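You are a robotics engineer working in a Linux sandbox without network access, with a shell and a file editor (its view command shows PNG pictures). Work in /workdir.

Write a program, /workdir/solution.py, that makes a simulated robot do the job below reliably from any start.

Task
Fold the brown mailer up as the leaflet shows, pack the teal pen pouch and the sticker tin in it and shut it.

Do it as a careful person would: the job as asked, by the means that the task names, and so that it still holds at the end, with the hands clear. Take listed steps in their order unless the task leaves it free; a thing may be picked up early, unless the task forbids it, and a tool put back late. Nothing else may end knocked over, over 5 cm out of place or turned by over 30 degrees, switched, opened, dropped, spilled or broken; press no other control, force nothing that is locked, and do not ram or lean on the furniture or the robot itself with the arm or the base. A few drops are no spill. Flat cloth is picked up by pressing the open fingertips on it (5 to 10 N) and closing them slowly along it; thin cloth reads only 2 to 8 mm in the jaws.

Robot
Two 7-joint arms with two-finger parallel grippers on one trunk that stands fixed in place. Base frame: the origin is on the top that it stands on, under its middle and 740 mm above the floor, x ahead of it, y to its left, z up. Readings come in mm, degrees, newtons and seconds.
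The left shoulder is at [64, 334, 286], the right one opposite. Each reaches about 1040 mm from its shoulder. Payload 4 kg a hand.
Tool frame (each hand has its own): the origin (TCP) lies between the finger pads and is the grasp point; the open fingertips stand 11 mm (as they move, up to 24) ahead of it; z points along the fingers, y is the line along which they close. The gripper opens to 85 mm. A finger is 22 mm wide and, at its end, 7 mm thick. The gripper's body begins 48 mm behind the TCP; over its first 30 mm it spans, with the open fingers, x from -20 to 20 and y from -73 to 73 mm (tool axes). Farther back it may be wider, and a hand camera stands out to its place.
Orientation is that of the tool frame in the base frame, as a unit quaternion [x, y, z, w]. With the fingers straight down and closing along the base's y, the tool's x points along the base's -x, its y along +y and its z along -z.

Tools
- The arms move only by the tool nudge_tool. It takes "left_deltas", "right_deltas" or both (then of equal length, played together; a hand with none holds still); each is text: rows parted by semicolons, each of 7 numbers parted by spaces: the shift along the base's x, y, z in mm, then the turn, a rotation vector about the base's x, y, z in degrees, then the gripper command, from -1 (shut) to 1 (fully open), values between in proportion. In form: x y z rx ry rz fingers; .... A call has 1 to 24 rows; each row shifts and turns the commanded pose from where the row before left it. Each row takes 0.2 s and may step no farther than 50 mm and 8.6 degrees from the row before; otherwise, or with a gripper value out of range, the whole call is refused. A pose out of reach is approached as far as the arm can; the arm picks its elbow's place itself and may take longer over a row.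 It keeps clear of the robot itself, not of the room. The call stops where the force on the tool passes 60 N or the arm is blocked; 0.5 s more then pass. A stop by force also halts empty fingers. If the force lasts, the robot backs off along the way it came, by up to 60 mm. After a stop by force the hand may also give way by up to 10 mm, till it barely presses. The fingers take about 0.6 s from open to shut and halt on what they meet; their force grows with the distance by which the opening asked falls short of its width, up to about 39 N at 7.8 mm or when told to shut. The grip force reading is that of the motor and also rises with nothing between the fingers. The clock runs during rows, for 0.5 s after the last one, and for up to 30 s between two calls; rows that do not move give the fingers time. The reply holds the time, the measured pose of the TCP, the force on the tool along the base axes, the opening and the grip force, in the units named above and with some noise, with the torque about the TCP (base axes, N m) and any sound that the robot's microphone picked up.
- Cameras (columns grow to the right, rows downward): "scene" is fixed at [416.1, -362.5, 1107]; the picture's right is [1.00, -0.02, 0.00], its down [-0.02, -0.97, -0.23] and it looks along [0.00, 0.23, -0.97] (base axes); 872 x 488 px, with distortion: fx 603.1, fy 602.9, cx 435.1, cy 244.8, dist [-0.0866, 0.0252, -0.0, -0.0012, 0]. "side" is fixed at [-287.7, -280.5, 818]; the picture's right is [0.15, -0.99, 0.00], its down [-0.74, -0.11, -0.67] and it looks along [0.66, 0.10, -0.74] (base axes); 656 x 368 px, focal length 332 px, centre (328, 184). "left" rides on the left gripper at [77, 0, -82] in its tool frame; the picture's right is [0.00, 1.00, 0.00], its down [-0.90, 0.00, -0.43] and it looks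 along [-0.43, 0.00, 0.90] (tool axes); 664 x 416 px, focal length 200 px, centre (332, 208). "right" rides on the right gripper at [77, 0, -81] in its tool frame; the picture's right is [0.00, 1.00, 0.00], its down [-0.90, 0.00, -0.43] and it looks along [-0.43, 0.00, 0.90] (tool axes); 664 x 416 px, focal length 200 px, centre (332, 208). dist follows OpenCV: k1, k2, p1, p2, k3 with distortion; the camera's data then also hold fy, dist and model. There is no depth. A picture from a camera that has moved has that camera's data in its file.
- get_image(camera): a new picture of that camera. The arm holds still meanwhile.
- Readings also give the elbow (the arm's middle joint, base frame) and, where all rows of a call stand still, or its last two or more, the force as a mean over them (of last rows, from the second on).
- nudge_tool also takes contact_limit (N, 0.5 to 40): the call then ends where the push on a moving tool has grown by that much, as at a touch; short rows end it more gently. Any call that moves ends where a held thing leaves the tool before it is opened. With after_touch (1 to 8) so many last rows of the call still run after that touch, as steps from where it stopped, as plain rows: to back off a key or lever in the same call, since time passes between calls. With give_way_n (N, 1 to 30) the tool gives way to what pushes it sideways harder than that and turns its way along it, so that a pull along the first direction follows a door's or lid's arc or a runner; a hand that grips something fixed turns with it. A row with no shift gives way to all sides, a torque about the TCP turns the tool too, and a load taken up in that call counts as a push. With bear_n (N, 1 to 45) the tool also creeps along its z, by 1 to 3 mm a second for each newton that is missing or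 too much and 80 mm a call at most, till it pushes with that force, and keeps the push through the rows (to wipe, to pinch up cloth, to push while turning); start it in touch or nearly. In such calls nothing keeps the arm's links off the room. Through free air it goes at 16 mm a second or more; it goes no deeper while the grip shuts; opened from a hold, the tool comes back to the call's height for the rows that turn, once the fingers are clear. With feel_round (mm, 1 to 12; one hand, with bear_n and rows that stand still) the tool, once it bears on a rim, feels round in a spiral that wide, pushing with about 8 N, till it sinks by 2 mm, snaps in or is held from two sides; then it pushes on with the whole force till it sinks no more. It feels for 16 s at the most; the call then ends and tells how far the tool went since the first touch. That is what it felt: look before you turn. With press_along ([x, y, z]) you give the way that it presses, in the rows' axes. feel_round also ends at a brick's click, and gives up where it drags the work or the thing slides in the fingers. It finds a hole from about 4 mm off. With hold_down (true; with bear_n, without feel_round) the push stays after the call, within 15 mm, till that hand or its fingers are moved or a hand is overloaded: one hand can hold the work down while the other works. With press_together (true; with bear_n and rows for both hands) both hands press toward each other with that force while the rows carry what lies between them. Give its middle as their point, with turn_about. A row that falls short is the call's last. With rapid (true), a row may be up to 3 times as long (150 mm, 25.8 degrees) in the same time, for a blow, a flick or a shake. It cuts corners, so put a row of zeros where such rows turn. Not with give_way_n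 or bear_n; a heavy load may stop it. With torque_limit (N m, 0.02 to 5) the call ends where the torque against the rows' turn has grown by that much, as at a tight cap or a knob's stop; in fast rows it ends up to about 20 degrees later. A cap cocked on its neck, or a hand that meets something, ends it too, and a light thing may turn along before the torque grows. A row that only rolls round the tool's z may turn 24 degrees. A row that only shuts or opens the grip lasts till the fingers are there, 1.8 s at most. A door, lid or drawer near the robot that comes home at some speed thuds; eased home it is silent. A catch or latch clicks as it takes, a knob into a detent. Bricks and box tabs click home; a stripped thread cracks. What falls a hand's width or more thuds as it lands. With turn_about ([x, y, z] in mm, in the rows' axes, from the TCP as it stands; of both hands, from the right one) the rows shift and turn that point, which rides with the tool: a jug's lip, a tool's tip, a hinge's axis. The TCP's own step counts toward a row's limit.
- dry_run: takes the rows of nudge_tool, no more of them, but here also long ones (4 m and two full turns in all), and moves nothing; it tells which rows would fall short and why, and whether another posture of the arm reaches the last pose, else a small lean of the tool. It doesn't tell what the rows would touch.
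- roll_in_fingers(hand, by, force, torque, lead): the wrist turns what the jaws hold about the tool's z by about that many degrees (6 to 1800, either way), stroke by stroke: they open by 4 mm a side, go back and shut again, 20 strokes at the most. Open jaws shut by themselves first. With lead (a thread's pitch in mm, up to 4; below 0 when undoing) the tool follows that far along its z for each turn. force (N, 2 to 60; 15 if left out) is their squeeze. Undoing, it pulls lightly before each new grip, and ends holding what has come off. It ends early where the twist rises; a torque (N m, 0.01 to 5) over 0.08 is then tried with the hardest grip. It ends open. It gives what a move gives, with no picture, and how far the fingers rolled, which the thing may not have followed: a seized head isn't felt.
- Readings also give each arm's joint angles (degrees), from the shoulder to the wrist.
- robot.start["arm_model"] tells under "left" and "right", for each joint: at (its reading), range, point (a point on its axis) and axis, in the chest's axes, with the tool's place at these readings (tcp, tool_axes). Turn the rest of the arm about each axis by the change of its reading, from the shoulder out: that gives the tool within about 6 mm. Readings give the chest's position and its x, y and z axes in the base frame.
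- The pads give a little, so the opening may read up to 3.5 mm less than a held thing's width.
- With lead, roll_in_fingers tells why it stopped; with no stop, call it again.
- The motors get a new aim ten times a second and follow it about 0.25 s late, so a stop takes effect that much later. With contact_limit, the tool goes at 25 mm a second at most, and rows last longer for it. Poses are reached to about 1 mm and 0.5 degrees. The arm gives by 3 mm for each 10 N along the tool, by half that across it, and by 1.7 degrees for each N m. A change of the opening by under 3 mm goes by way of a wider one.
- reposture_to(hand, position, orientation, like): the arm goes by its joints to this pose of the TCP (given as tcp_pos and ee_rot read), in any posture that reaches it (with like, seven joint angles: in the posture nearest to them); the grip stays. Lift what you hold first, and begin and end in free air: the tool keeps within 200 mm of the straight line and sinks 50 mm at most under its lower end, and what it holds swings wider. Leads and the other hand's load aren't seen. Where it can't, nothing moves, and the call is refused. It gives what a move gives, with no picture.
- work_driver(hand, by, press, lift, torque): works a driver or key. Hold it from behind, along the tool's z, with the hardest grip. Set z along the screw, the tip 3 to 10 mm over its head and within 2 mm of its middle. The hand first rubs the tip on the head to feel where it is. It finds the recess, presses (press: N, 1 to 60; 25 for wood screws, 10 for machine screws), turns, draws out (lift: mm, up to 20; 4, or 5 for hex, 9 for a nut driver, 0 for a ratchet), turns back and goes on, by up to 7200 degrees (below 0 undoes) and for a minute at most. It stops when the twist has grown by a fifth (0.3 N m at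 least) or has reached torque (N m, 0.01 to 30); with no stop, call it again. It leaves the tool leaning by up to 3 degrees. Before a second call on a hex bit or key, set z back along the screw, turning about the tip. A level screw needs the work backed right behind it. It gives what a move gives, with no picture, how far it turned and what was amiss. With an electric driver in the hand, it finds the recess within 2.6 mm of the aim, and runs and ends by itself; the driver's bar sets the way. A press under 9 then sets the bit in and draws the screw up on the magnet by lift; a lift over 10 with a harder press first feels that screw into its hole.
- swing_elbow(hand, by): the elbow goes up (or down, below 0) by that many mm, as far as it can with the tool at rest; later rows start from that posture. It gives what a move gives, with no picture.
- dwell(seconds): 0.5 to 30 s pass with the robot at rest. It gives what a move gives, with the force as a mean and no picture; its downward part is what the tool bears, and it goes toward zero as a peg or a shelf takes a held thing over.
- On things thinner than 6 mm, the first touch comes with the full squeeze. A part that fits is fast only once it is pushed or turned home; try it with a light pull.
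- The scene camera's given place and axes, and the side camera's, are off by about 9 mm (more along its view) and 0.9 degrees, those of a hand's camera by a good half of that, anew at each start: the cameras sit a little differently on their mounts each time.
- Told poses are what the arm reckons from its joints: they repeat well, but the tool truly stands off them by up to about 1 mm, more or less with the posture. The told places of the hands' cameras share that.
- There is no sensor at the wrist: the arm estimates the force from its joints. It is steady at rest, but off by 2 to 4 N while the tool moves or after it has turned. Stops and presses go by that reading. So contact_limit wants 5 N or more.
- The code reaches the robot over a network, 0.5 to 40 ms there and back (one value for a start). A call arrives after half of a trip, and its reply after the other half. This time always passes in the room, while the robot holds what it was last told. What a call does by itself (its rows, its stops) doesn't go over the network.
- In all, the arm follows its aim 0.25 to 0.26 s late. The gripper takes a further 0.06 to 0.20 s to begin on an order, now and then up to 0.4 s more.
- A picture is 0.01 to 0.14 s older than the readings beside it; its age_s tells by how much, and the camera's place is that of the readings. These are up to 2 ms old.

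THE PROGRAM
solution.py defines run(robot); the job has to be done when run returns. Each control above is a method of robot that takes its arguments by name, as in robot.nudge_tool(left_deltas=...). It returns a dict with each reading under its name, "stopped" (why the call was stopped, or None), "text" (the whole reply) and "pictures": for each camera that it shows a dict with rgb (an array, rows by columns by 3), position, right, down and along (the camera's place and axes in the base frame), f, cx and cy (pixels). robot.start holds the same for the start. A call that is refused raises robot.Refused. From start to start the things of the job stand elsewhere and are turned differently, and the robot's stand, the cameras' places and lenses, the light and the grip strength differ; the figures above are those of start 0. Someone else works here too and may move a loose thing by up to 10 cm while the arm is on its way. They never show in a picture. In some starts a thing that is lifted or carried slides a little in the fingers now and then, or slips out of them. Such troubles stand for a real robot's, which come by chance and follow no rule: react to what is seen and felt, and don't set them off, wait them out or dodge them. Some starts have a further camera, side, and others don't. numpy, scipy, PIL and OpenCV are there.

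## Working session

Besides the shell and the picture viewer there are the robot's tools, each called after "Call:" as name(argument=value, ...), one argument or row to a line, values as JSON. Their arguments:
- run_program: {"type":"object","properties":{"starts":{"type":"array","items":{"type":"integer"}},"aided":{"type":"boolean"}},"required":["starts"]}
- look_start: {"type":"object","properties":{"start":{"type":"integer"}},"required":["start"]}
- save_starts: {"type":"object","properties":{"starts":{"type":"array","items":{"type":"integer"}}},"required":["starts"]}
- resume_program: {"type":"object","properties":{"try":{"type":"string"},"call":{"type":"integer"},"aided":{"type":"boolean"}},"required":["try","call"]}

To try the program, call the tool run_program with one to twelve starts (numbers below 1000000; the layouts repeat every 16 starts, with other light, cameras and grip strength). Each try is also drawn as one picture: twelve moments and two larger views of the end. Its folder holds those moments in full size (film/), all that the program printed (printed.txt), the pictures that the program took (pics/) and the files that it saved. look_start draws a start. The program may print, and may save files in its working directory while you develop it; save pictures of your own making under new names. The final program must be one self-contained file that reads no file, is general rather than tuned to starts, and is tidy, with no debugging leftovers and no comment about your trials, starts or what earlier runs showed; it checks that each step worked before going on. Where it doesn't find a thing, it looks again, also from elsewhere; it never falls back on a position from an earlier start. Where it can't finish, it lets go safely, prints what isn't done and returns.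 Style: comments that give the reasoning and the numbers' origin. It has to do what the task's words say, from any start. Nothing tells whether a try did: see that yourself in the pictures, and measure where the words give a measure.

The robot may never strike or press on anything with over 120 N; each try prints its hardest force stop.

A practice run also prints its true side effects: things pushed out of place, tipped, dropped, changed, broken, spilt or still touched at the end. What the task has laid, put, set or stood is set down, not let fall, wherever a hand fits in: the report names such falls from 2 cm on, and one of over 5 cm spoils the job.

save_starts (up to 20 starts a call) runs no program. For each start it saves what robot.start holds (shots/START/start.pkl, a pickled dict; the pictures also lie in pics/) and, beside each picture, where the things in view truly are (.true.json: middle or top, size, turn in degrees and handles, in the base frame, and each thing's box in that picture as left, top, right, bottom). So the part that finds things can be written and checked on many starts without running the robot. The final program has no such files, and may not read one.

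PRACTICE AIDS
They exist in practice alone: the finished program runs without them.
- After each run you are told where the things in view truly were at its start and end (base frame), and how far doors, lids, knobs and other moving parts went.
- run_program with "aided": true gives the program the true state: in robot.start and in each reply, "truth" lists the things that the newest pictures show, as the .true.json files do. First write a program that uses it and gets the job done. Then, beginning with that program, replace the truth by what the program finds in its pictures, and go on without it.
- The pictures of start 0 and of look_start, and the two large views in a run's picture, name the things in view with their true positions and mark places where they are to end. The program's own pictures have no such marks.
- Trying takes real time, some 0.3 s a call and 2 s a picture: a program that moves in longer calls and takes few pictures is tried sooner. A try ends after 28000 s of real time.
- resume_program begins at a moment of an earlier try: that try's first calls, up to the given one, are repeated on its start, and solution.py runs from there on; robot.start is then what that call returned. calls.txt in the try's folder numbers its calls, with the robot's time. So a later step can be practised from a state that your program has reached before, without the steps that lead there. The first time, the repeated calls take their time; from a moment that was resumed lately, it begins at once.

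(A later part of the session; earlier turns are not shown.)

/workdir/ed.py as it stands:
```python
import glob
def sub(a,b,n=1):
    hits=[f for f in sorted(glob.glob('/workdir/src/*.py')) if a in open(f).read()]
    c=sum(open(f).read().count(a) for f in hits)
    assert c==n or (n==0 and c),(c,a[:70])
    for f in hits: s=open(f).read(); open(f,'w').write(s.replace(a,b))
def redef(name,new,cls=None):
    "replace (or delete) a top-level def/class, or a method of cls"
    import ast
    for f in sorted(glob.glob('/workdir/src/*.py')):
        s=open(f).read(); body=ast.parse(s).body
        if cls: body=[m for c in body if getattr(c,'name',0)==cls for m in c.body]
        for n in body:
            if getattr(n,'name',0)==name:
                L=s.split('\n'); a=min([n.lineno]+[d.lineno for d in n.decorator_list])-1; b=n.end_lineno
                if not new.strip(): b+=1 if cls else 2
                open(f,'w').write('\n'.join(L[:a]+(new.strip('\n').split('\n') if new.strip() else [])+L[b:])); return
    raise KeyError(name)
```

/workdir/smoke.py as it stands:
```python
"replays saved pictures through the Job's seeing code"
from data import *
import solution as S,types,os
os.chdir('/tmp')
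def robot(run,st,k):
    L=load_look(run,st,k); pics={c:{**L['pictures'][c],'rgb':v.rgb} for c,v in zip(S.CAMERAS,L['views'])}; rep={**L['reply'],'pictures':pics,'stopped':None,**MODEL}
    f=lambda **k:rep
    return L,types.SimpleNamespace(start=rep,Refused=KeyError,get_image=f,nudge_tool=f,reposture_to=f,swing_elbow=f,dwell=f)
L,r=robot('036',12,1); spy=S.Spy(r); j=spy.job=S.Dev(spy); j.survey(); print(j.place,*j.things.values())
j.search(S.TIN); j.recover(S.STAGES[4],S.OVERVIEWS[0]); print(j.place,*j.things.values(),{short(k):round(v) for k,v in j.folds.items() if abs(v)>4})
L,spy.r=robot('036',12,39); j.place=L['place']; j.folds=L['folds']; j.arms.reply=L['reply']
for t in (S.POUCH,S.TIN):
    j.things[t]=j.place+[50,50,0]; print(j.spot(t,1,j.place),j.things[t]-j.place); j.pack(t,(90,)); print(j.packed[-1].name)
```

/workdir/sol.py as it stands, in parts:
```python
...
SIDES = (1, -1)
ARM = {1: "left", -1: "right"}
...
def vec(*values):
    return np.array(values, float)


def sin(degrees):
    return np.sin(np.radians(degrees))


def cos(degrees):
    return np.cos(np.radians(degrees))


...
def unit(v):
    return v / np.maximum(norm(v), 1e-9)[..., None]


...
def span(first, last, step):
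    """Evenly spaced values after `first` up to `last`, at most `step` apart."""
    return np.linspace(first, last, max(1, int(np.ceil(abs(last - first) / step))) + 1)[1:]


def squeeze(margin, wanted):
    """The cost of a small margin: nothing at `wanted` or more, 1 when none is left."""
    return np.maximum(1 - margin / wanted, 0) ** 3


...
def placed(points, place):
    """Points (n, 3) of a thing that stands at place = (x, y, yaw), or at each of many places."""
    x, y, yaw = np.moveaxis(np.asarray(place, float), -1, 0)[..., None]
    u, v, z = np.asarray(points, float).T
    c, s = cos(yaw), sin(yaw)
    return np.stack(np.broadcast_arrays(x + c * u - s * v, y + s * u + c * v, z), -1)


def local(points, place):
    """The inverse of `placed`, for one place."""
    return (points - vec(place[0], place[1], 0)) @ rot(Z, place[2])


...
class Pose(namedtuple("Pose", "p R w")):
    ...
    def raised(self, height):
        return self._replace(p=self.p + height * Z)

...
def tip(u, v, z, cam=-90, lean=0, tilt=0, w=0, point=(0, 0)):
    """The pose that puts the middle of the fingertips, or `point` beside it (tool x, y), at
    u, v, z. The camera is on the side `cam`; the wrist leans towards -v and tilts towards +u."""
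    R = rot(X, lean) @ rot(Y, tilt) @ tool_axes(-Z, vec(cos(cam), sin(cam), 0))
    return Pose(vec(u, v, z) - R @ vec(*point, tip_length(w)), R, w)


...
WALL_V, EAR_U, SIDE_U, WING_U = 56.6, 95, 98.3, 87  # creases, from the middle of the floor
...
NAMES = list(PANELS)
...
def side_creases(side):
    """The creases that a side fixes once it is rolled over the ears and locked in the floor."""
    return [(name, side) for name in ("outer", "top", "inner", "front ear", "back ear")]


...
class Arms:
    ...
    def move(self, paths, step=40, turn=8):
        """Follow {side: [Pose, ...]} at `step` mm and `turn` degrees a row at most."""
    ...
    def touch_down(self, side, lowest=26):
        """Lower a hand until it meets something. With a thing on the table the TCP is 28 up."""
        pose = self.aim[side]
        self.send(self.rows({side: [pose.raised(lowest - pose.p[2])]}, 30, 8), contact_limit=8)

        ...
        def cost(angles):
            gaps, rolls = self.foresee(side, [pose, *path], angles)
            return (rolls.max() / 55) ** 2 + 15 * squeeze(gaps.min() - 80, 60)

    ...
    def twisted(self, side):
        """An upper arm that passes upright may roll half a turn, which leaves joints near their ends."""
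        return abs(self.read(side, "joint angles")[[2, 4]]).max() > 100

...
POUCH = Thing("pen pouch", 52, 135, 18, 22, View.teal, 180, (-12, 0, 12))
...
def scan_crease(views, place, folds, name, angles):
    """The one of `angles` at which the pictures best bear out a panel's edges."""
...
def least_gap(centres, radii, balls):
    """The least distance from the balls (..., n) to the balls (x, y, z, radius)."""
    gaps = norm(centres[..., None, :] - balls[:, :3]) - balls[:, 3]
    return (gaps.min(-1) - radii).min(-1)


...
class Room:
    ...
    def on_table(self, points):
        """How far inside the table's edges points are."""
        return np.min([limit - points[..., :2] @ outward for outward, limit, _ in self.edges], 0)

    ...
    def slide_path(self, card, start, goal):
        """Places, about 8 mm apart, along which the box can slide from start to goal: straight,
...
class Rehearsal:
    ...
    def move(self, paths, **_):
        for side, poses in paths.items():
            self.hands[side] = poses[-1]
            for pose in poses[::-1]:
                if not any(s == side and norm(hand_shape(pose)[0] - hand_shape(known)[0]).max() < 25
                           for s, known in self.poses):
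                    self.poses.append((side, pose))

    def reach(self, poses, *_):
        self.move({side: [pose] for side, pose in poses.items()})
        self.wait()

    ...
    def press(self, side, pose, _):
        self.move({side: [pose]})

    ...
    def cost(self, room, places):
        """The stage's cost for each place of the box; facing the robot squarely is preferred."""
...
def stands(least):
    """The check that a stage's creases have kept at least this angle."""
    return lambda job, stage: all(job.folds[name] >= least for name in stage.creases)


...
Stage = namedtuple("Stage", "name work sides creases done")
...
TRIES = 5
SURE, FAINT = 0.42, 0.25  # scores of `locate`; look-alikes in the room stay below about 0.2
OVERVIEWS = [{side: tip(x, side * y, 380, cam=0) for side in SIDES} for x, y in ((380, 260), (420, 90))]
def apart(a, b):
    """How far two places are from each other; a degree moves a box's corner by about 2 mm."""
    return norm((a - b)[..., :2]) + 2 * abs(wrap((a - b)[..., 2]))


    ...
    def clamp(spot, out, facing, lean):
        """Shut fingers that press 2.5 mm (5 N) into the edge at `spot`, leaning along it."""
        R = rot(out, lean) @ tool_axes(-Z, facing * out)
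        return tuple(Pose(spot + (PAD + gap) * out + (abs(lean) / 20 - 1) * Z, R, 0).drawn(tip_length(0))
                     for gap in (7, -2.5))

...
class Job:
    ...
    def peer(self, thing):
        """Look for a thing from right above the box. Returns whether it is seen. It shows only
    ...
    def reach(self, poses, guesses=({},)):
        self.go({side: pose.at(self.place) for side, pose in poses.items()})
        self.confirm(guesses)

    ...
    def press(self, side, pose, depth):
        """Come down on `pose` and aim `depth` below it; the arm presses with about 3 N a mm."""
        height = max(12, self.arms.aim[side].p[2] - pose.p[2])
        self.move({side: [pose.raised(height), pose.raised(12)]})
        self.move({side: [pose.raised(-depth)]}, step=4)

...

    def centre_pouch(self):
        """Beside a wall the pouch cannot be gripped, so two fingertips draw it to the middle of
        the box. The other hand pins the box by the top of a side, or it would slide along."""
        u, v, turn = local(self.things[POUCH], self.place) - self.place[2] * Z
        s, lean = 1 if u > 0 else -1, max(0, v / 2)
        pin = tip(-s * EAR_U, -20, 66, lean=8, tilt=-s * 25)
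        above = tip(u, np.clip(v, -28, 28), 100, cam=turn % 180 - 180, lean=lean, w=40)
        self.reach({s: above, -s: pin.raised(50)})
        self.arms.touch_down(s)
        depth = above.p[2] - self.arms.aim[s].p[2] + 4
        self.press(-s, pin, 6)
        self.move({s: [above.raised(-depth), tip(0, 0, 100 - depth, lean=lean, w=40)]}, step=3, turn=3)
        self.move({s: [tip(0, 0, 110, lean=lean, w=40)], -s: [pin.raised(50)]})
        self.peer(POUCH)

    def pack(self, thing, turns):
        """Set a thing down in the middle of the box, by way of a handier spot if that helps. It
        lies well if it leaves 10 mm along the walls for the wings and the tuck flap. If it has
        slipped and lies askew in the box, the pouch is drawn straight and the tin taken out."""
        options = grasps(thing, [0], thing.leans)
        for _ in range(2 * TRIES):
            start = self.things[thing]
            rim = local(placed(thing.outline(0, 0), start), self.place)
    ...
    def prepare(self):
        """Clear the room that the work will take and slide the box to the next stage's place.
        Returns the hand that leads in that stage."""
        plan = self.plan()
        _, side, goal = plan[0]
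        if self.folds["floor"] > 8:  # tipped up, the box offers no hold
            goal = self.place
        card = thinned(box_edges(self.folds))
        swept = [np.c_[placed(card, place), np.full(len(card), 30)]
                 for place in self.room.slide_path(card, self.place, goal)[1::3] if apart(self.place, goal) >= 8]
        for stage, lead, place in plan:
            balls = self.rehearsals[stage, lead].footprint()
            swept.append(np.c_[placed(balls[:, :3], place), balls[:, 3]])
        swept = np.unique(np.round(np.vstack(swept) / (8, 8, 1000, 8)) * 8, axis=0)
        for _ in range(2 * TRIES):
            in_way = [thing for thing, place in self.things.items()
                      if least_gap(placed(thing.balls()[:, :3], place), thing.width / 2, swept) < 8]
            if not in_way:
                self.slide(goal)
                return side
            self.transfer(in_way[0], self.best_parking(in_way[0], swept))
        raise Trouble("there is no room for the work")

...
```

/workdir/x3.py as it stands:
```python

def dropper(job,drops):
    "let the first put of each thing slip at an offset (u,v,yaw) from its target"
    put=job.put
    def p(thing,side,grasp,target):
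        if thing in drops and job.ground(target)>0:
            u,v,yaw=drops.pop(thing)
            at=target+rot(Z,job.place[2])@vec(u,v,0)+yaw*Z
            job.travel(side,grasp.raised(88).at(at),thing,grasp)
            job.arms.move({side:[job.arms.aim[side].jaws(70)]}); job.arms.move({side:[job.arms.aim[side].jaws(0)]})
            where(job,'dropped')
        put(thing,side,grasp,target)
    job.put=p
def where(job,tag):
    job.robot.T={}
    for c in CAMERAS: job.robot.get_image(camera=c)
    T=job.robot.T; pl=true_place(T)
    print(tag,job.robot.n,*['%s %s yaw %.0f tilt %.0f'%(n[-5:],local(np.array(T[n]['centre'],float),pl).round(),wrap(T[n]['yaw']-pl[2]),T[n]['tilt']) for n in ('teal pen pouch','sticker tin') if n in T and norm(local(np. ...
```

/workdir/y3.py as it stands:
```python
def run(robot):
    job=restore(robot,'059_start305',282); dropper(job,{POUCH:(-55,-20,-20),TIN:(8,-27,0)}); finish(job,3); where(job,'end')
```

```bash
cd /workdir; grep -E "SIGHT|LOOK|TRANSFER|FIND|TROUBLE|=====|centre_pouch" runs/066_start305/log.txt | cut -c1-150 | sed 's/err .*//' | head -36; grep -E "LOOK|=====|TROUB" runs/066_start305/log.txt | sed 's/err .*//' | tail -22; grep -B12 -m1 "does not look" runs/066_start305/log.txt | cut -c1-130
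```

```text
===== pack the pen pouch
LOOK 1 [ 316 -142  100] moved 1 
TRANSFER pouch 0.0 -1 y-4 lean12 [ 185 -564  316] [ 313 -142  190]
TROUBLE pen pouch: it slipped out of the fingers
SIGHT 3 pen pouch False expected [ 180. -570.  136.] seen [ 180. -570.  136.] true ([339.0, -189.0, 48.0], 178.0, 35)
FIND pen pouch 0.54 [ 330. -198.  167.] sticker tin 0.70 [292. 271.  -7.]
SIGHT 6 pen pouch False expected [ 330. -198.  167.] seen [ 330. -198.  167.] true ([339.0, -189.0, 48.0], 178.0, 35)
SIGHT 7 pen pouch None expected [ 180. -570.  136.] seen [ 335.8 -196.4  168. ] true ([339.0, -189.0, 48.0], 178.0, 35)
LOOK 8 [ 316 -142  100] moved 1 
LOOK 9 [ 315 -142  100] moved 1 
337 556s centre_pouch>touch_down l[94 -21 116] F[-3 -4 0] w0 r*[-56 -12 83] F[-0 0 1] w40 | stopped: stopped in row 2 (right hand): the force on the t
338 557s centre_pouch>press l*[95 -20 78] F[-3 -4 2] w0 r[-57 -11 83] F[0 0 1] w40
339 558s centre_pouch>press l*[94 -20 65] F[0 -2 10] w0 r[-57 -11 83] F[0 1 1] w40
340 563s pack>centre_pouch l[94 -20 65] F[-0 -2 10] w0 r*[0 1 79] F[1 -1 -2] w40
341 564s pack>centre_pouch l*[95 -21 116] F[-4 -4 0] w0 r*[-1 1 110] F[0 -2 -0] w40
SIGHT 10 pen pouch False expected [ 335.8 -196.4  168. ] seen [ 335.8 -196.4  168. ] true ([339.0, -187.0, 47.0], 177.0, 33)
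LOOK 12 [ 316 -146  100] moved 4 
LOOK 13 [ 316 -146  100] moved 0 
354 583s centre_pouch>touch_down l[96 -20 116] F[-3 -3 1] w0 r*[-51 -11 82] F[-1 1 3] w40 | stopped: stopped in row 2 (right hand): the force on the t
355 584s centre_pouch>press l*[95 -20 79] F[-2 -4 -0] w0 r[-51 -11 82] F[-1 1 2] w40
356 586s centre_pouch>press l*[94 -20 67] F[-1 -4 13] w0 r[-51 -11 82] F[-1 1 2] w40
357 590s pack>centre_pouch l[94 -21 67] F[-1 -4 14] w0 r*[0 1 78] F[-2 0 1] w40
358 591s pack>centre_pouch l*[95 -20 116] F[-2 -3 0] w0 r*[1 0 110] F[-2 1 -2] w40
SIGHT 14 pen pouch False expected [ 335.3 -194.   168. ] seen [ 335.3 -194.   168. ] true ([339.0, -187.0, 46.0], 177.0, 33)
LOOK 16 [ 317 -146  100] moved 1 
LOOK 17 [ 316 -146  100] moved 1 
371 610s centre_pouch>touch_down l[95 -21 116] F[-2 -4 0] w0 r*[-49 -11 81] F[0 -2 0] w40 | stopped: stopped in row 2 (right hand): the force on the t
372 611s centre_pouch>press l*[96 -20 78] F[-3 -4 0] w0 r[-49 -11 81] F[0 -1 -1] w40
373 612s centre_pouch>press l*[94 -20 67] F[1 -2 14] w0 r[-49 -11 81] F[1 -1 -1] w40
374 617s pack>centre_pouch l[94 -20 67] F[0 -2 14] w0 r*[-0 -1 77] F[0 -2 -1] w40
375 618s pack>centre_pouch l*[96 -21 116] F[-2 -4 0] w0 r*[0 -1 110] F[-0 -1 -1] w40
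SIGHT 18 pen pouch False expected [ 336.  -193.3  167. ] seen [ 336.  -193.3  167. ] true ([339.0, -183.0, 45.0], 178.0, 32)
LOOK 20 [ 316 -146  100] moved 0 
LOOK 21 [ 316 -146  100] moved 0 
388 637s centre_pouch>touch_down l[95 -21 116] F[-3 -2 -0] w0 r*[-46 -12 79] F[-1 1 0] w40 | stopped: stopped in row 2 (right hand): the force on the 
389 638s centre_pouch>press l*[96 -20 78] F[-2 -4 1] w0 r[-46 -12 79] F[-1 1 -0] w40
LOOK 21 [ 316 -146  100] moved 0 
LOOK 24 [ 316 -147  100] moved 0 
LOOK 25 [ 316 -147  100] moved 0 
LOOK 27 [ 317 -147  100] moved 1 
LOOK 28 [ 316 -147  100] moved 1 
LOOK 31 [ 317 -147  100] moved 1 
LOOK 32 [ 316 -147  100] moved 1 
LOOK 35 [ 317 -147  100] moved 1 
LOOK 36 [ 317 -147  100] moved 0 
LOOK 38 [ 317 -147  100] moved 0 
LOOK 39 [ 317 -147  100] moved 0 
LOOK 41 [ 317 -148   99] moved 1 
LOOK 42 [ 317 -148  100] moved 1 
===== pack the pen pouch
LOOK 46 [ 317 -148  100] moved 0 
TROUBLE pack the pen pouch: the box does not look as it should
LOOK 47 [ 317 -148  100] moved 0 
TROUBLE pack the pen pouch: the box does not look as it should
LOOK 48 [ 317 -148  100] moved 0 
TROUBLE pack the pen pouch: the box does not look as it should
LOOK 49 [ 317 -148  100] moved 0 
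TROUBLE pack the pen pouch: the box does not look as it should
499 822s p>put l[297 -88 259] F[-3 -6 0] w40 r*[181 -34 12] F[-1 0 -1] w57
500 824s p>put l[297 -88 259] F[-4 -6 0] w40 r*[182 -33 102] F[-0 1 1] w57
SIGHT 43 pen pouch False expected [290.  55.  60.] seen [290.  55.  60.] true ([295.0, 53.0, 48.0], 61.0, 36)
502 827s travel>go_to l*[392 -131 381] F[-4 -5 -1] w0 r[182 -33 101] F[-1 1 1] w57
503 831s travel>go_to l[392 -131 381] F[-4 -5 -0] w0 r*[-122 -43 381] F[-1 -1 0] w0
507 834s travel>go_to l[392 -131 381] F[-4 -6 -1] w0 r*[40 -111 379] F[-3 1 0] w0
508 836s travel>go_to l*[217 -140 379] F[-3 -6 1] w0 r[39 -111 379] F[-1 1 1] w0
FIND pen pouch 0.26 [-253.   19.   92.] sticker tin 0.42 [292. 271.  -3.]
SIGHT 45 pen pouch None expected [290.  55.  60.] seen [-253.   19.   92.] true ([295.0, 53.0, 48.0], 61.0, 36)
512 840s travel>go_to l*[140 -11 130] F[-3 -5 0] w0 r[39 -111 379] F[-1 1 1] w0
513 844s travel>go_to l[140 -11 131] F[-2 -5 -0] w0 r*[-140 -10 131] F[-2 0 0] w0
LOOK 46 [ 317 -148  100] moved 0 err [ -34.9 -201.6  127.5] 
TROUBLE pack the pen pouch: the box does not look as it should
```

```bash
cd /workdir; cat > e.py <<'E'
from ed import *
redef('centre_pouch','''
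    def centre_pouch(self):
        """Beside a wall the pouch cannot be gripped. So two fingertips draw it to the middle of
        the box, or push it in by its end if they find it propped on the rim. The other hand pins
        the box by the top of a side, or it would slide along."""
        u, v, turn = local(self.things[POUCH], self.place) - self.place[2] * Z
        s, finger = 1 if u > 0 else -1, partial(tip, lean=max(0, v / 2))
        pin = tip(-s * EAR_U, -20, 66, lean=8, tilt=-s * 25)
        above = finger(u, np.clip(v, -28, 28), 115, cam=turn % 180 - 180, w=40)
        self.reach({s: above, -s: pin.raised(50)})
        self.arms.touch_down(s)
        depth = above.p[2] - self.arms.aim[s].p[2] + 4
        if depth > 65:
            way = [above.raised(-depth), finger(0, 0, 115 - depth, w=40)]
        else:
            beyond = max(placed([95 * Y, -95 * Y], (u, v, turn)), key=norm)[:2]
            way = [above, finger(*beyond, 115), finger(*beyond, 69), finger(s * 70, 0, 69)]
        self.press(-s, pin, 6)
        self.move({s: way}, step=6, turn=4)
        self.move({s: [way[-1].raised(85)], -s: [pin.raised(50)]})
        self.peer(POUCH)
''',cls='Job')
sub('''SURE, FAINT = 0.42, 0.25  # scores of `locate`; look-alikes in the room stay below about 0.2''','''SURE, FAINT = 0.42, 0.28  # scores of `locate`; look-alikes and blind spots reach about 0.25''')
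E
python3 e.py; ./mk h_aided.py h_resume.py x3.py y3.py; python3 -c "import solution"; grep -h -E "^(STOCK|FIND)" runs/0[56]*/log.txt | grep -oE "(STOCK|pouch|tin) 0\.[0-4][0-9]" | sort | uniq -c | tr '\n' ';'
```

```text
      2 STOCK 0.20;      1 STOCK 0.23;      1 STOCK 0.33;      3 STOCK 0.40;      1 STOCK 0.42;      2 STOCK 0.44;      2 STOCK 0.45;      1 STOCK 0.47;      2 STOCK 0.48;      1 STOCK 0.49;      1 pouch 0.26;      1 pouch 0.33;      1 pouch 0.40;      1 pouch 0.43;      1 tin 0.13;      1 tin 0.14;      1 tin 0.15;      1 tin 0.16;      1 tin 0.17;      1 tin 0.19;      1 tin 0.20;      1 tin 0.34;      1 tin 0.37;      1 tin 0.42;      1 tin 0.49;
```

Call:
resume_program(
  try="059_start305",
  call=282,
  aided=true,
)

```text
start 305: the program ran to its end; ended at 701 s after 158 calls; force stops 0; side effects: order pouch was dropped, not set down; teal pen pouch was let fall 5 cm into its place; picture: runs/067_start305/film.png
truly, at the start (base frame, mm): brown mailer middle [252.0, -183.0, 2.0], turned 125.0 degrees; teal pen pouch middle [182.0, -568.0, 11.0], turned -44.0 degrees; brown mailer inside top [249.0, -186.0, 3.0], turned 125.0 degrees; sticker tin middle [260.0, 86.0, 9.0], turned 59.0 degrees; brown mailer front wall middle [324.0, -133.0, 2.0], turned to 0.0 degrees (shut 90.0, open 0.0); brown mailer right front ear middle [255.0, -36.0, 2.0], turned to -0.0 degrees (shut 90.0, open 0.0); brown mailer left front ear middle [392.0, -233.0, 2.0], turned to -0.0 degrees (shut 90.0, open 0.0); brown mailer right outer wall middle [178.0, -77.0, 2.0], turned to -0.0 degrees (shut 90.0, open 0.0); brown mailer right wall top middle [158.0, -48.0, 2.0], turned to 0.0 degrees (shut 90.0, open 0.0); brown mailer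 right inner wall middle [139.0, -20.0, 2.0], turned to 0.0 degrees (shut 90.0, open 0.0); brown mailer left outer wall middle [326.0, -290.0, 2.0], turned to -0.0 degrees (shut 90.0, open 0.0); brown mailer back wall middle [180.0, -234.0, 2.0], turned to -0.0 degrees (shut 90.0, open 0.0); brown mailer left wall top middle [346.0, -319.0, 2.0], turned to -0.0 degrees (shut 90.0, open 0.0); brown mailer right back ear middle [113.0, -134.0, 2.0], turned to 0.0 degrees (shut 90.0, open 0.0); brown mailer left inner wall middle [366.0, -347.0, 2.0], turned to -0.0 degrees (shut 90.0, open 0.0); brown mailer left back ear middle [249.0, -331.0, 2.0], turned to 0.0 degrees (shut 90.0, open 0.0)
truly, at the end (base frame, mm): brown mailer middle [317.0, -147.0, 2.0], turned 99.0 degrees; teal pen pouch middle [322.0, -155.0, 14.0], turned 175.0 degrees; brown mailer inside top [313.0, -148.0, 3.0], turned 99.0 degrees; sticker tin middle [316.0, -147.0, 34.0], turned -3.0 degrees; brown mailer lid middle [250.0, -158.0, 119.0], turned to -0.7 degrees (shut 90.0, open 0.0); brown mailer front wall middle [373.0, -138.0, 33.0], turned to 89.8 degrees (shut 90.0, open 0.0); brown mailer right wall top middle [302.0, -53.0, 64.0], turned to 92.4 degrees (shut 90.0, open 0.0); brown mailer left wall top middle [333.0, -241.0, 64.0], turned to 93.9 degrees (shut 90.0, open 0.0); brown mailer back wall middle [259.0, -157.0, 33.0], turned to 84.8 degrees (shut 90.0, open 0.0); brown mailer tuck flap middle [242.0, -160.0, 201.0], turned to -0.0 degrees (shut 90.0, open 0.0); brown mailer right inner wall middle [302.0, -57.0, 33.0], turned to 86.9 degrees (shut 90.0, open 0.0); brown mailer left inner wall middle [332.0, -237.0, 33.0], turned to 85.4 degrees (shut 90.0, open 0.0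); brown mailer right outer wall middle [301.0, -50.0, 33.0], turned to 89.6 degrees (shut 90.0, open 0.0); brown mailer left outer wall middle [333.0, -244.0, 33.0], turned to 89.6 degrees (shut 90.0, open 0.0); brown mailer right lid wing middle [232.0, -49.0, 119.0], turned to 0.1 degrees (shut 90.0, open 0.0); brown mailer left lid wing middle [269.0, -267.0, 119.0], turned to 0.1 degrees (shut 90.0, open 0.0)
truly, parts that move: brown mailer front wall turns from 90 (shut) to 0 (open) degrees: 0 at the start, 0 to 89.8 on the way, 89.8 at the end; brown mailer right front ear turns from 90 (shut) to 0 (open) degrees: -0 at the start, -0 to 89.5 on the way, 89.5 at the end; brown mailer left front ear turns from 90 (shut) to 0 (open) degrees: -0 at the start, -0 to 89.5 on the way, 89.5 at the end; brown mailer right outer wall turns from 90 (shut) to 0 (open) degrees: -0 at the start, -0 to 90.4 on the way, 89.6 at the end; brown mailer right wall top turns from 90 (shut) to 0 (open) degrees: 0 at the start, 0 to 92.4 on the way, 92.4 at the end; brown mailer right inner wall turns from 90 (shut) to 0 (open) degrees: 0 at the start, 0 to 87 on the way, 86.9 at the end; brown mailer left outer wall turns from 90 (shut) to 0 (open) degrees: -0 at the start, -0 to 89.6 on the way, 89.6 at the end; brown mailer back wall turns from 90 (shut) to 0 (open) degrees: -0 at the start, -0 to 84.9 on the way, 84.8 at the end
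dropped 311 pouch [-48. -14.  48.] yaw 77 tilt 35
312 pen pouch: it slipped out of the fingers
dropped 384 pouch [-9. -4. 14.] yaw 76 tilt 0 r tin [  6. -29.  33.] yaw 135 tilt 22
385 sticker tin: it slipped out of the fingers
DONE
end 440 pouch [-9. -4. 14.] yaw 76 tilt 0 r tin [ 0.  1. 34.] yaw -102 tilt 0
```

```bash
cd /workdir; ./mk; awk 'length>105{print FILENAME":"FNR": "$0}' src/*.py; python3 -m pyflakes sol.py 2>&1 | head; cat fake.py | head -90
```

```text
src/30_arms.py:211:         way = min((way[:end] for way in ways for end in range(1, len(way) + 1)), key=lambda w: cost(w[-1]))
src/40_vision.py:246:         return self._replace(width=self.height, corner=self.height / 2, height=0.7 * self.width, symmetry=180)
src/45_track.py:22:         buried = [NAMES.index(ear) for s in SIDES for ear in side_creases(s)[3:] if folds["inner", s] > 80]
src/45_track.py:188:         free = [name for name in NAMES if (name in unsure or abs(folds[name]) > 4) and np.ptp(limits[name])]
src/45_track.py:200:         folds[name] = scan_crease(views, place, folds, name, span(limits[name][0] - 2, limits[name][1], 2))
src/50_plan.py:148:         detours = [np.outer(shape, far * vec(cos(a), sin(a), 0)) for shape in (sin(180 * parts), parts ** 0)
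src/50_plan.py:220:             self.folds.update({name: before[name] + part * (folds[name] - before[name]) for name in folds})
src/60_stages.py:313:     Stage("fold the front ears", fold_front_ears, (1,), (("front ear", 1), ("front ear", -1)), stands(70)),
src/60_stages.py:315:     *(Stage(f"fold the {ARM[s]} side", fold_other_side, (s,), (), lambda job, stage: stage.sides[0] in job.locked)
src/70_job.py:36:     return [{side: clamp(a, unit(a - b), facing_a, lean_a), -side: clamp(b, unit(b - a), facing_b, lean_b)}
src/70_job.py:308:             crowding = squeeze(least_gap(placed(centres, sources), radii, clutter), 15) if len(clutter) else 0
src/70_job.py:344:         shift = max((sense * wide.R[:, 1] for sense in SIDES), key=lambda s: self.room.on_table(wide.p + s))
src/70_job.py:401:         penalty = (3 * squeeze(gap - radius - 10, 30) + squeeze(self.room.gap(centres).min(-1) - radius, 40)
src/70_job.py:549:                  for place in self.room.slide_path(card, self.place, goal)[1::3] if apart(self.place, goal) >= 8]
python3.13: No module named pyflakes
"kinematic fake robot: checks the logic of the planner offline"
from data import *
from sol import *
import sol,time,sys
def parts(room,sd,pose):
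    log=[]; sq=sol.squeeze; sol.squeeze=lambda m,w:(log.append((m,sq(m,w))),sq(m,w))[1]; room.strain(sd,*hand_shape(pose)); sol.squeeze=sq
    return ' '.join('%s%.0f'%(n,m) for n,(m,c) in zip('near far bend straight roll trunk other gap elbow'.split(),log) if c>.2)
import kin
LIM=np.array(kin.M['left']['range'])*.97
def follow(sd,q,pose):
    k=kin.K[ARM[sd]]
    for part in (.25,.33,.5,1,1):
        t,S,P,A=k.fk(q); e=np.r_[(pose.p-t)/300,Rotation.from_matrix(pose.R@S.T).as_rotvec()]; J=np.r_[np.cross(A,t-P).T/300,A.T]
        for _ in range(3):
            n=q+part*np.degrees(J.T@np.linalg.solve(J@J.T+(1e-5 if _==0 else 3e-3)*np.eye(6),e)); out=(n<LIM[:,0])|(n>LIM[:,1]); out[[3,5,6]]=False
            if not out.any(): break
            J=J*~out
        q=n
    return q
def elbow_of(sd,q): return kin.K[ARM[sd]].fk(q)[2][3]
def swing(sd,q,pose,by):
    k=kin.K[ARM[sd]]; z0=elbow_of(sd,q)[2]
    for _ in range(80):
        t,S,P,A=k.fk(q); n=np.linalg.svd(np.r_[np.cross(A,t-P).T/300,A.T])[2][-1]
        c=max((q+2*n,q-2*n),key=lambda c:elbow_of(sd,c)[2])
        if elbow_of(sd,c)[2]<=P[3][2]+.01 or P[3][2]>z0+by: break
        q=follow(sd,c,pose)
    return q
REC=[]
class Fake:
    Refused=KeyError; least=3
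    def swing_elbow(s,hand,by):
        sd=1 if hand=='left' else -1; s.q[sd]=swing(sd,s.q[sd],s.P[sd],by); s.swings+=1; return s.reply()
    def reposture_to(s,hand,position,orientation,like):
        sd=1 if hand=='left' else -1
        if like[1]!=10:
            s.swings+=1; s.t+=1; d=norm(kin.K[hand].fk((s.q[sd]+like)/2)[0]-s.P[sd].p); s.q[sd]=follow(sd,np.array(like),s.P[sd]); import traceback; k='swing '+[f.name for f in traceback.extract_stack()[:-3] if f.name not in('move','mind_elbows')][-1]; s.worst[k]=s.worst.get(k,0)+1; s.worst['dev']=max(s.worst.get('dev',0),round(d,1)); return s.reply()
        s.q[sd]=swing(sd,kin.K[hand].best(hand,s.P[sd].p,s.P[sd].R)[0],s.P[sd],500); print(' REPOSTURE',sd,end=''); return s.reply()
    def __init__(s):
        s.P={sd:tip(380,sd*260,390,cam=0,w=85) for sd in SIDES}; s.swings=0; s.q={sd:swing(sd,kin.K[h].best(h,s.P[sd].p,s.P[sd].R)[0],s.P[sd],500) for sd,h in ARM.items()}; s.t=0; s.job=None; s.start=s.reply(); s.worst={}; s.why={}
    def reply(s):
        r=dict(stopped=None,clock=s.t,heard='click',arm_model=kin.M,**{'chest position':[0,0,285.8]})
        for sd,h in ARM.items():
            p=s.P[sd]; r.update({h+'_tcp_pos':p.p,h+'_ee_rot':Rotation.from_matrix(p.R).as_quat(),h+'_width':max(p.w,s.least),h+'_elbow':elbow_of(sd,s.q[sd]),h+'_wrist_force':0*Z,h+'_joint angles':s.q[sd]})
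        return r
    def dwell(s,seconds): s.t+=seconds; return s.reply()
    def nudge_tool(s,**kw):
        import traceback; who='>'.join([f.name for f in traceback.extract_stack()[:-1] if f.name not in('move','send','work','go','<module>')][-3:])
        rows={sd:[list(map(float,l.split())) for l in kw[h+'_deltas'].split(';')] for sd,h in ARM.items() if h+'_deltas' in kw}
        for rr in zip(*rows.values()):
            for sd,r in zip(rows,rr):
                r=np.array(r); assert norm(r[:3])<=50 and norm(r[3:6])<=8.6; p=s.P[sd]; s.P[sd]=Pose(p.p+r[:3],rot(r[3:6],norm(r[3:6]))@p.R,(r[6]+1)*42.5)
                s.q[sd]=follow(sd,s.q[sd],s.P[sd]); el=elbow_of(sd,s.q[sd]); g=s.job.room.wall_gap(el); REC.append((sd,who,s.P[sd],el,s.q[sd],g))
                if abs(s.q[sd][[0,2,4]]).max()>150 or abs(s.q[sd][2])>80: s.worst['ROLL '+who]=round(abs(s.q[sd][1])); s.why['ROLL '+who]=(sd,s.q[sd][[0,2,4]].astype(int).tolist())
                m=kin.K[ARM[sd]].margin(s.q[sd])
                if m<min(-4,s.worst.get('LIMIT '+who,0)): s.worst['LIMIT '+who]=round(m); s.why['LIMIT '+who]=(sd,s.q[sd].astype(int).tolist())
                if g<min(100,s.worst.get('WALL '+who,999)): s.worst['WALL '+who]=round(g); s.why['WALL '+who]=(sd,round(s.job.room.wall_gap(upright_elbow(sd,s.P[sd].drawn(HAND).p))))
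                st=s.job.room.strain(sd,*hand_shape(s.P[sd]))
                if st>max(.7,s.worst.get('strain '+who,0)): s.worst['strain '+who]=round(st,1); s.why['strain '+who]=(sd,s.P[sd].p.astype(int).tolist(),parts(s.job.room,sd,s.P[sd]))
            a,b=(arm_balls(sd,s.P[sd]) for sd in SIDES); g=least_gap(a[:,:3],a[:,3],b); s.t+=.2
            if g<0: s.worst['gap '+who]=min(round(g),s.worst.get('gap '+who,0))
        s.t+=.5; return s.reply()
class J(Job):
    def survey(s): pass
    def measure(s,unsure=(),guesses=({},),reach=0): s.folds.update(guesses[0])
    def spot(s,*a): return True
    def look(s): pass
    def listen(s): return 2
    def transfer(s,thing,h):
        print('  T',thing.name[-5:],'%.1f'%h.cost,h.side,'y%.0f lean%.0f'%(h.grasp.p[1],atan2(h.grasp.R[1,2],-h.grasp.R[2,2])),h.source.astype(int),h.target.astype(int),end=''); s.robot.least=thing.width; Job.transfer(s,thing,h); s.robot.least=3
    def best_hold(s,path): hold,path=Job.best_hold(s,path); print('  S',len(s.todo),*['%+d%s>%s'%(k,*[v[1].at(p).p[:2].astype(int) for p in path[[0,-1]]]) for k,v in hold.items() if len(hold)>1],path[-1].astype(int),end=''); return hold,path
R=pickle.load(open('rooms2.pkl','rb'))
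for n in map(int,sys.argv[1:]):
    import copy; i=n%16; rng=np.random.default_rng(n); R=pickle.load(open('rooms2.pkl','rb'))
    if n>15: r=R[i][0]; r.edges=[(o,l+rng.uniform(-4,4),w) for o,l,w in r.edges]; r.leaflet=r.leaflet+rng.uniform(-1,1,3)*(8,8,2)
    if n==414: vars(r).update(pickle.load(open('runs/060_start414/state006.pkl','rb'))[2])
    t=time.time(); f=Fake(); j=f.job=J(f); T=truth(i); j.room=R[i][0]; j.arms.wall_gap=j.room.wall_gap; j.place=T['box']; j.things={POUCH:T['pouch'],TIN:T['tin']}; print('==',n,end='')
    try: j.work()
    except Trouble as e: print('TROUBLE',e)
    pickle.dump(REC,open('/tmp/rec%d.pkl'%n,'wb')); REC.clear()
    print('\n   %.0fs sim, %.0fs cpu, %d swings'%(f.t,time.time()-t,f.swings),{k:(float(v),*f.why.get(k,())) for k,v in f.worst.items() if not -4<v<0})
```

```bash
cd /workdir; cat > e.py <<'E'
from ed import *
sub('''        way = min((way[:end] for way in ways for end in range(1, len(way) + 1)), key=lambda w: cost(w[-1]))
''','''        way = min((way[:end] for way in ways for end in range(1, len(way) + 1)),
                  key=lambda postures: cost(postures[-1]))
''')
sub('''self._replace(width=self.height, corner=self.height / 2, height=0.7 * self.width, symmetry=180)''','''self._replace(width=self.height, corner=self.height / 2, height=0.7 * self.width,
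                             symmetry=180)''')
sub('''        buried = [NAMES.index(ear) for s in SIDES for ear in side_creases(s)[3:] if folds["inner", s] > 80]
''','''        buried = [NAMES.index(ear) for s in SIDES if folds["inner", s] > 80
                  for ear in side_creases(s)[3:]]
''')
sub('''        free = [name for name in NAMES if (name in unsure or abs(folds[name]) > 4) and np.ptp(limits[name])]
''','''        free = [name for name in NAMES
                if (name in unsure or abs(folds[name]) > 4) and np.ptp(limits[name])]
''')
sub('''        folds[name] = scan_crease(views, place, folds, name, span(limits[name][0] - 2, limits[name][1], 2))
''','''        least, most = limits[name]
        folds[name] = scan_crease(views, place, folds, name, span(least - 2, most, 2))
''')
sub('''        detours = [np.outer(shape, far * vec(cos(a), sin(a), 0)) for shape in (sin(180 * parts), parts ** 0)
''','''        detours = [np.outer(shape, far * vec(cos(a), sin(a), 0))
                   for shape in (sin(180 * parts), parts ** 0)
''')
sub('''            self.folds.update({name: before[name] + part * (folds[name] - before[name]) for name in folds})
''','''            for name, angle in folds.items():
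                self.folds[name] = before[name] + part * (angle - before[name])
''')
sub('''    Stage("fold the front ears", fold_front_ears, (1,), (("front ear", 1), ("front ear", -1)), stands(70)),
''','''    Stage("fold the front ears", fold_front_ears, (1,), (("front ear", 1), ("front ear", -1)),
          stands(70)),
''')
sub('''    *(Stage(f"fold the {ARM[s]} side", fold_other_side, (s,), (), lambda job, stage: stage.sides[0] in job.locked)
      for s in SIDES),
''','''    *(Stage(f"fold the {ARM[s]} side", fold_other_side, (s,), (),
            lambda job, stage: stage.sides[0] in job.locked) for s in SIDES),
''')
sub('''    return [{side: clamp(a, unit(a - b), facing_a, lean_a), -side: clamp(b, unit(b - a), facing_b, lean_b)}
''','''    return [{side: clamp(a, unit(a - b), facing_a, lean_a),
             -side: clamp(b, unit(b - a), facing_b, lean_b)}
''')
sub('''            crowding = squeeze(least_gap(placed(centres, sources), radii, clutter), 15) if len(clutter) else 0
''','''            crowding = squeeze(least_gap(placed(centres, sources), radii, clutter), 15)
''')
sub('''    return (gaps.min(-1) - radii).min(-1)''','''    return (gaps.min(-1, initial=np.inf) - radii).min(-1)''')
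sub('''        shift = max((sense * wide.R[:, 1] for sense in SIDES), key=lambda s: self.room.on_table(wide.p + s))
''','''        shift = max(wide.R[:, 1], -wide.R[:, 1], key=lambda way: self.room.on_table(wide.p + way))
''')
sub('''        swept = [np.c_[placed(card, place), np.full(len(card), 30)]
                 for place in self.room.slide_path(card, self.place, goal)[1::3] if apart(self.place, goal) >= 8]
''','''        path = self.room.slide_path(card, self.place, goal) if apart(self.place, goal) >= 8 else []
        swept = [np.c_[placed(card, place), np.full(len(card), 30)] for place in path[1::3]]
''')
sub('''        """An upper arm that passes upright may roll half a turn, which leaves joints near their ends."""''','''        """An upper arm that passes upright may roll half a turn and leave joints near their ends."""''')
E
python3 e.py; ./mk h_aided.py && python3 smoke.py 2>&1 | tail -8; ./fk 10 4 | cut -c1-600
```

```text
[238.8 118.1 115.8] [ 198. -292.   10.] [249. 365.  -7.]
[239.2 117.7 115.8] [ 198. -292.   10.] [249. 366.  -7.] {}
False [50. 50.  0.]
Traceback (most recent call last):
  File "/workdir/smoke.py", line 13, in <module>
    j.things[t]=j.place+[50,50,0]; print(j.spot(t,1,j.place),j.things[t]-j.place); j.pack(t,(90,)); print(j.packed[-1].name)
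                                                                                                          ~~~~~~~~^^^^
IndexError: list index out of range

 10 S T0.4 S T0.0 T0.1 543 {travel 32, 'dev': (1.1,)}
 4 T0.2 T0.6 S S S T0.0 T0.1 586 {travel 39, 'dev': (1.1,), lock_side 7}
```

```bash
cd /workdir; sed -i 's/; j.pack(t,(90,)); print(j.packed\[-1\].name)/; j.things[t]=j.place+[0,0,90]; j.pack(t,(90,)); print(j.packed[-1].name)/' smoke.py; ./mk h_aided.py && python3 smoke.py 2>&1 | tail -4
```

```text
False [50. 50.  0.]
pen pouch
False [50. 50.  0.]
sticker tin
```

Call:
run_program(
  starts=[600,602,603,604,607,610,611,612,613,614],
  aided=true,
)

```text
start 600: the program ran to its end; ended at 848 s after 498 calls; force stops 0; side effects: none; picture: runs/068_start600/film.png
truly, at the start (base frame, mm): brown mailer middle [202.0, 75.0, 2.0], turned 116.0 degrees; teal pen pouch middle [155.0, -310.0, 11.0], turned 9.0 degrees; brown mailer inside top [198.0, 73.0, 3.0], turned 116.0 degrees; sticker tin middle [214.0, 342.0, 9.0], turned -158.0 degrees; brown mailer left front ear middle [332.0, 5.0, 2.0], turned to -0.0 degrees (shut 90.0, open 0.0); brown mailer left inner wall middle [289.0, -104.0, 2.0], turned to 0.0 degrees (shut 90.0, open 0.0); brown mailer left wall top middle [274.0, -74.0, 2.0], turned to 0.0 degrees (shut 90.0, open 0.0); brown mailer left outer wall middle [259.0, -42.0, 2.0], turned to -0.0 degrees (shut 90.0, open 0.0); brown mailer front wall middle [281.0, 113.0, 2.0], turned to 0.0 degrees (shut 90.0, open 0.0); brown mailer right front ear middle [227.0, 220.0, 2.0], turned to -0.0 degrees (shut 90.0, open 0.0); brown mailer left back ear middle [177.0, -71.0, 2.0], turned to 0.0 degrees (shut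 90.0, open 0.0)
truly, at the end (base frame, mm): brown mailer middle [291.0, 3.0, 2.0], turned 88.0 degrees; teal pen pouch middle [302.0, 4.0, 14.0], turned -3.0 degrees; brown mailer inside top [287.0, 3.0, 3.0], turned 88.0 degrees; brown mailer right wall top middle [294.0, 98.0, 64.0], turned to 92.9 degrees (shut 90.0, open 0.0); brown mailer left wall top middle [287.0, -92.0, 64.0], turned to 91.6 degrees (shut 90.0, open 0.0); brown mailer right lid wing middle [292.0, 90.0, 42.0], turned to 88.9 degrees (shut 90.0, open 0.0); brown mailer left lid wing middle [286.0, -84.0, 42.0], turned to 88.9 degrees (shut 90.0, open 0.0); brown mailer right outer wall middle [294.0, 101.0, 33.0], turned to 89.6 degrees (shut 90.0, open 0.0); brown mailer left outer wall middle [287.0, -96.0, 33.0], turned to 89.6 degrees (shut 90.0, open 0.0); brown mailer left inner wall middle [287.0, -88.0, 33.0], turned to 87.7 degrees (shut 90.0, open 0.0); brown mailer right inner wall middle [294.0, 94.0, 33.0], turned to 86.4 degrees (shut 90.0, open 0.0); brown mailer left front ear middle [319.0, -93.0, 32.0], turned to 89.5 degrees (shut 90.0, open 0.0); brown mailer right back ear middle [262.0, 99.0, 32.0], turned to 89.5 degrees (shut 90.0, open 0.0); brown mailer left back ear middle [256.0, -91.0, 32.0], turned to 89.5 degrees (shut 90.0, open 0.0); brown mailer lid middle [288.0, 3.0, 65.0], turned to 89.8 degrees (shut 90.0, open 0.0); brown mailer tuck flap middle [344.0, 1.0, 38.0], turned to 89.7 degrees (shut 90.0, open 0.0)
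truly, parts that move: brown mailer left front ear turns from 90 (shut) to 0 (open) degrees: -0 at the start, -27.9 to 150.9 on the way, 89.5 at the end; brown mailer left inner wall turns from 90 (shut) to 0 (open) degrees: 0 at the start, 0 to 109.4 on the way, 87.7 at the end; brown mailer left wall top turns from 90 (shut) to 0 (open) degrees: 0 at the start, 0 to 95.5 on the way, 91.6 at the end; brown mailer left outer wall turns from 90 (shut) to 0 (open) degrees: -0 at the start, -0 to 90.4 on the way, 89.6 at the end; brown mailer front wall turns from 90 (shut) to 0 (open) degrees: 0 at the start, 0 to 147.1 on the way, 90.1 at the end; brown mailer right front ear turns from 90 (shut) to 0 (open) degrees: -0 at the start, -27.9 to 149.8 on the way, 89.5 at the end; brown mailer left back ear turns from 90 (shut) to 0 (open) degrees: 0 at the start, 0 to 170.5 on the way, 89.5 at the end; brown mailer left lid wing turns from 90 (shut) to 0 (open) degrees: 0 at the start, 0 to 96.7 on the way, 88.9 at the end
378 sticker tin: it does not sit well in the fingers
DONE 846.5

start 602: the program ran to its end; ended at 713 s after 419 calls; force stops 0; side effects: none; picture: runs/068_start602/film.png
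truly, at the start (base frame, mm): brown mailer middle [220.0, -52.0, 2.0], turned 100.0 degrees; teal pen pouch middle [231.0, -424.0, 11.0], turned -42.0 degrees; brown mailer inside top [216.0, -53.0, 3.0], turned 100.0 degrees; sticker tin middle [217.0, 341.0, 9.0], turned -146.0 degrees; brown mailer right front ear middle [285.0, 81.0, 2.0], turned to -0.0 degrees (shut 90.0, open 0.0); brown mailer front wall middle [307.0, -36.0, 2.0], turned to 0.0 degrees (shut 90.0, open 0.0); brown mailer left front ear middle [327.0, -155.0, 2.0], turned to -0.0 degrees (shut 90.0, open 0.0); brown mailer left inner wall middle [255.0, -248.0, 2.0], turned to 0.0 degrees (shut 90.0, open 0.0); brown mailer left wall top middle [249.0, -214.0, 2.0], turned to 0.0 degrees (shut 90.0, open 0.0); brown mailer left outer wall middle [243.0, -180.0, 2.0], turned to -0.0 degrees (shut 90.0, open 0.0); brown mailer right outer wall middle [197.0, 76.0, 2.0], turned to -0.0 degrees (shut 90.0, open 0.0); brown mailer right wall top middle [191.0, 111.0, 2.0], turned to 0.0 degrees (shut 90.0, open 0.0); brown mailer right inner wall middle [185.0, 144.0, 2.0], turned to 0.0 degrees (shut 90.0, open 0.0); brown mailer left back ear middle [156.0, -185.0, 2.0], turned to 0.0 degrees (shut 90.0, open 0.0); brown mailer right back ear middle [114.0, 51.0, 2.0], turned to 0.0 degrees (shut 90.0, open 0.0)
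truly, at the end (base frame, mm): brown mailer middle [334.0, -140.0, 2.0], turned 104.0 degrees; teal pen pouch middle [336.0, -142.0, 14.0], turned 14.0 degrees; brown mailer inside top [330.0, -141.0, 3.0], turned 104.0 degrees; sticker tin middle [340.0, -138.0, 34.0], turned -142.0 degrees; brown mailer left wall top middle [357.0, -233.0, 64.0], turned to 92.3 degrees (shut 90.0, open 0.0); brown mailer right wall top middle [311.0, -48.0, 64.0], turned to 91.1 degrees (shut 90.0, open 0.0); brown mailer left lid wing middle [351.0, -226.0, 42.0], turned to 88.9 degrees (shut 90.0, open 0.0); brown mailer right lid wing middle [309.0, -56.0, 42.0], turned to 88.9 degrees (shut 90.0, open 0.0); brown mailer left outer wall middle [358.0, -236.0, 33.0], turned to 89.5 degrees (shut 90.0, open 0.0); brown mailer right outer wall middle [310.0, -45.0, 33.0], turned to 89.5 degrees (shut 90.0, open 0.0); brown mailer left inner wall middle [356.0, -229.0, 33.0], turned to 87.0 degrees (shut 90.0, open 0.0); brown mailer right inner wall middle [312.0, -52.0, 33.0], turned to 88.3 degrees (shut 90.0, open 0.0); brown mailer left back ear middle [325.0, -241.0, 33.0], turned to 89.5 degrees (shut 90.0, open 0.0); brown mailer right back ear middle [279.0, -56.0, 33.0], turned to 89.5 degrees (shut 90.0, open 0.0); brown mailer left front ear middle [388.0, -225.0, 32.0], turned to 89.5 degrees (shut 90.0, open 0.0); brown mailer right front ear middle [342.0, -40.0, 32.0], turned to 89.5 degrees (shut 90.0, open 0.0)
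truly, parts that move: brown mailer right front ear turns from 90 (shut) to 0 (open) degrees: -0 at the start, -38.1 to 149.7 on the way, 89.5 at the end; brown mailer front wall turns from 90 (shut) to 0 (open) degrees: 0 at the start, 0 to 149.3 on the way, 88.5 at the end; brown mailer left front ear turns from 90 (shut) to 0 (open) degrees: -0 at the start, -38.1 to 150.6 on the way, 89.5 at the end; brown mailer left inner wall turns from 90 (shut) to 0 (open) degrees: 0 at the start, 0 to 110.7 on the way, 87 at the end; brown mailer left wall top turns from 90 (shut) to 0 (open) degrees: 0 at the start, 0 to 93.8 on the way, 92.3 at the end; brown mailer left outer wall turns from 90 (shut) to 0 (open) degrees: -0 at the start, -0 to 90.4 on the way, 89.5 at the end; brown mailer right outer wall turns from 90 (shut) to 0 (open) degrees: -0 at the start, -0 to 90.4 on the way, 89.5 at the end; brown mailer right wall top turns from 90 (shut) to 0 (open) degrees: 0 at the start, 0 to 99.4 on the way, 91.1 at the end
DONE 702.9

start 603: the program ran to its end; ended at 967 s after 589 calls; force stops 0; side effects: none; picture: runs/068_start603/film.png
truly, at the start (base frame, mm): brown mailer middle [254.0, -154.0, 2.0], turned 115.0 degrees; teal pen pouch middle [228.0, -517.0, 11.0], turned -48.0 degrees; brown mailer inside top [250.0, -155.0, 3.0], turned 115.0 degrees; sticker tin middle [145.0, 171.0, 9.0], turned 133.0 degrees; brown mailer front wall middle [333.0, -117.0, 2.0], turned to 0.0 degrees (shut 90.0, open 0.0); brown mailer right front ear middle [282.0, -8.0, 2.0], turned to -0.0 degrees (shut 90.0, open 0.0); brown mailer left front ear middle [382.0, -226.0, 2.0], turned to -0.0 degrees (shut 90.0, open 0.0); brown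 mailer left inner wall middle [337.0, -334.0, 2.0], turned to 0.0 degrees (shut 90.0, open 0.0); brown mailer left wall top middle [323.0, -303.0, 2.0], turned to 0.0 degrees (shut 90.0, open 0.0)
truly, at the end (base frame, mm): brown mailer middle [332.0, 137.0, 2.0], turned 163.0 degrees; teal pen pouch middle [292.0, -301.0, 11.0], turned -56.0 degrees; brown mailer inside top [331.0, 134.0, 3.0], turned 163.0 degrees; sticker tin middle [145.0, 171.0, 9.0], turned 133.0 degrees; brown mailer tuck flap middle [312.0, 69.0, 202.0], turned to 0.3 degrees (shut 90.0, open 0.0); brown mailer left lid wing middle [419.0, 44.0, 120.0], turned to 1.3 degrees (shut 90.0, open 0.0); brown mailer lid middle [313.0, 75.0, 119.0], turned to 1.4 degrees (shut 90.0, open 0.0); brown mailer left wall top middle [423.0, 110.0, 64.0], turned to 93.4 degrees (shut 90.0, open 0.0); brown mailer right lid wing middle [208.0, 106.0, 120.0], turned to 0.1 degrees (shut 90.0, open 0.0); brown mailer left back ear middle [414.0, 78.0, 34.0], turned to 89.5 degrees (shut 90.0, open 0.0); brown mailer left outer wall middle [427.0, 109.0, 33.0], turned to 89.6 degrees (shut 90.0, open 0.0); brown mailer left inner wall middle [420.0, 111.0, 33.0], turned to 85.9 degrees (shut 90.0, open 0.0); brown mailer left front ear middle [432.0, 141.0, 32.0], turned to 89.5 degrees (shut 90.0, open 0.0); brown mailer back wall middle [315.0, 81.0, 33.0], turned to 84.9 degrees (shut 90.0, open 0.0); brown mailer right wall top middle [241.0, 165.0, 64.0], turned to 92.9 degrees (shut 90.0, open 0.0); brown mailer front wall middle [348.0, 192.0, 33.0], turned to 89.3 degrees (shut 90.0, open 0.0)
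truly, parts that move: brown mailer front wall turns from 90 (shut) to 0 (open) degrees: 0 at the start, -0.1 to 148.3 on the way, 89.3 at the end; brown mailer right front ear turns from 90 (shut) to 0 (open) degrees: -0 at the start, -33.8 to 149.1 on the way, 89.5 at the end; brown mailer left front ear turns from 90 (shut) to 0 (open) degrees: -0 at the start, -33.8 to 150.7 on the way, 89.5 at the end; brown mailer left inner wall turns from 90 (shut) to 0 (open) degrees: 0 at the start, 0 to 110 on the way, 85.9 at the end; brown mailer left wall top turns from 90 (shut) to 0 (open) degrees: 0 at the start, 0 to 94.9 on the way, 93.4 at the end; brown mailer left outer wall turns from 90 (shut) to 0 (open) degrees: -0 at the start, -0 to 90.4 on the way, 89.6 at the end; brown mailer left back ear turns from 90 (shut) to 0 (open) degrees: 0 at the start, 0 to 169.5 on the way, 89.5 at the end; brown mailer back wall turns from 90 (shut) to 0 (open) degrees: -0 at the start, -0 to 87.8 on the way, 84.9 at the end
282 pen pouch: it does not sit well in the fingers
295 pen pouch: it stood on its edge
325 pen pouch: it slipped out of the fingers
361 pen pouch: left hand out of reach, approached as far as the arm can: row 2 (row 2: joint 4 at its end (1 is at
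371 pen pouch: left hand out of reach, approached as far as the arm can: row 3 (row 3: joint 4 at its end (1 is at
373 pack the pen pouch: left hand out of reach, approached as far as the arm can: row 1 (row 1: joint 4 at its end
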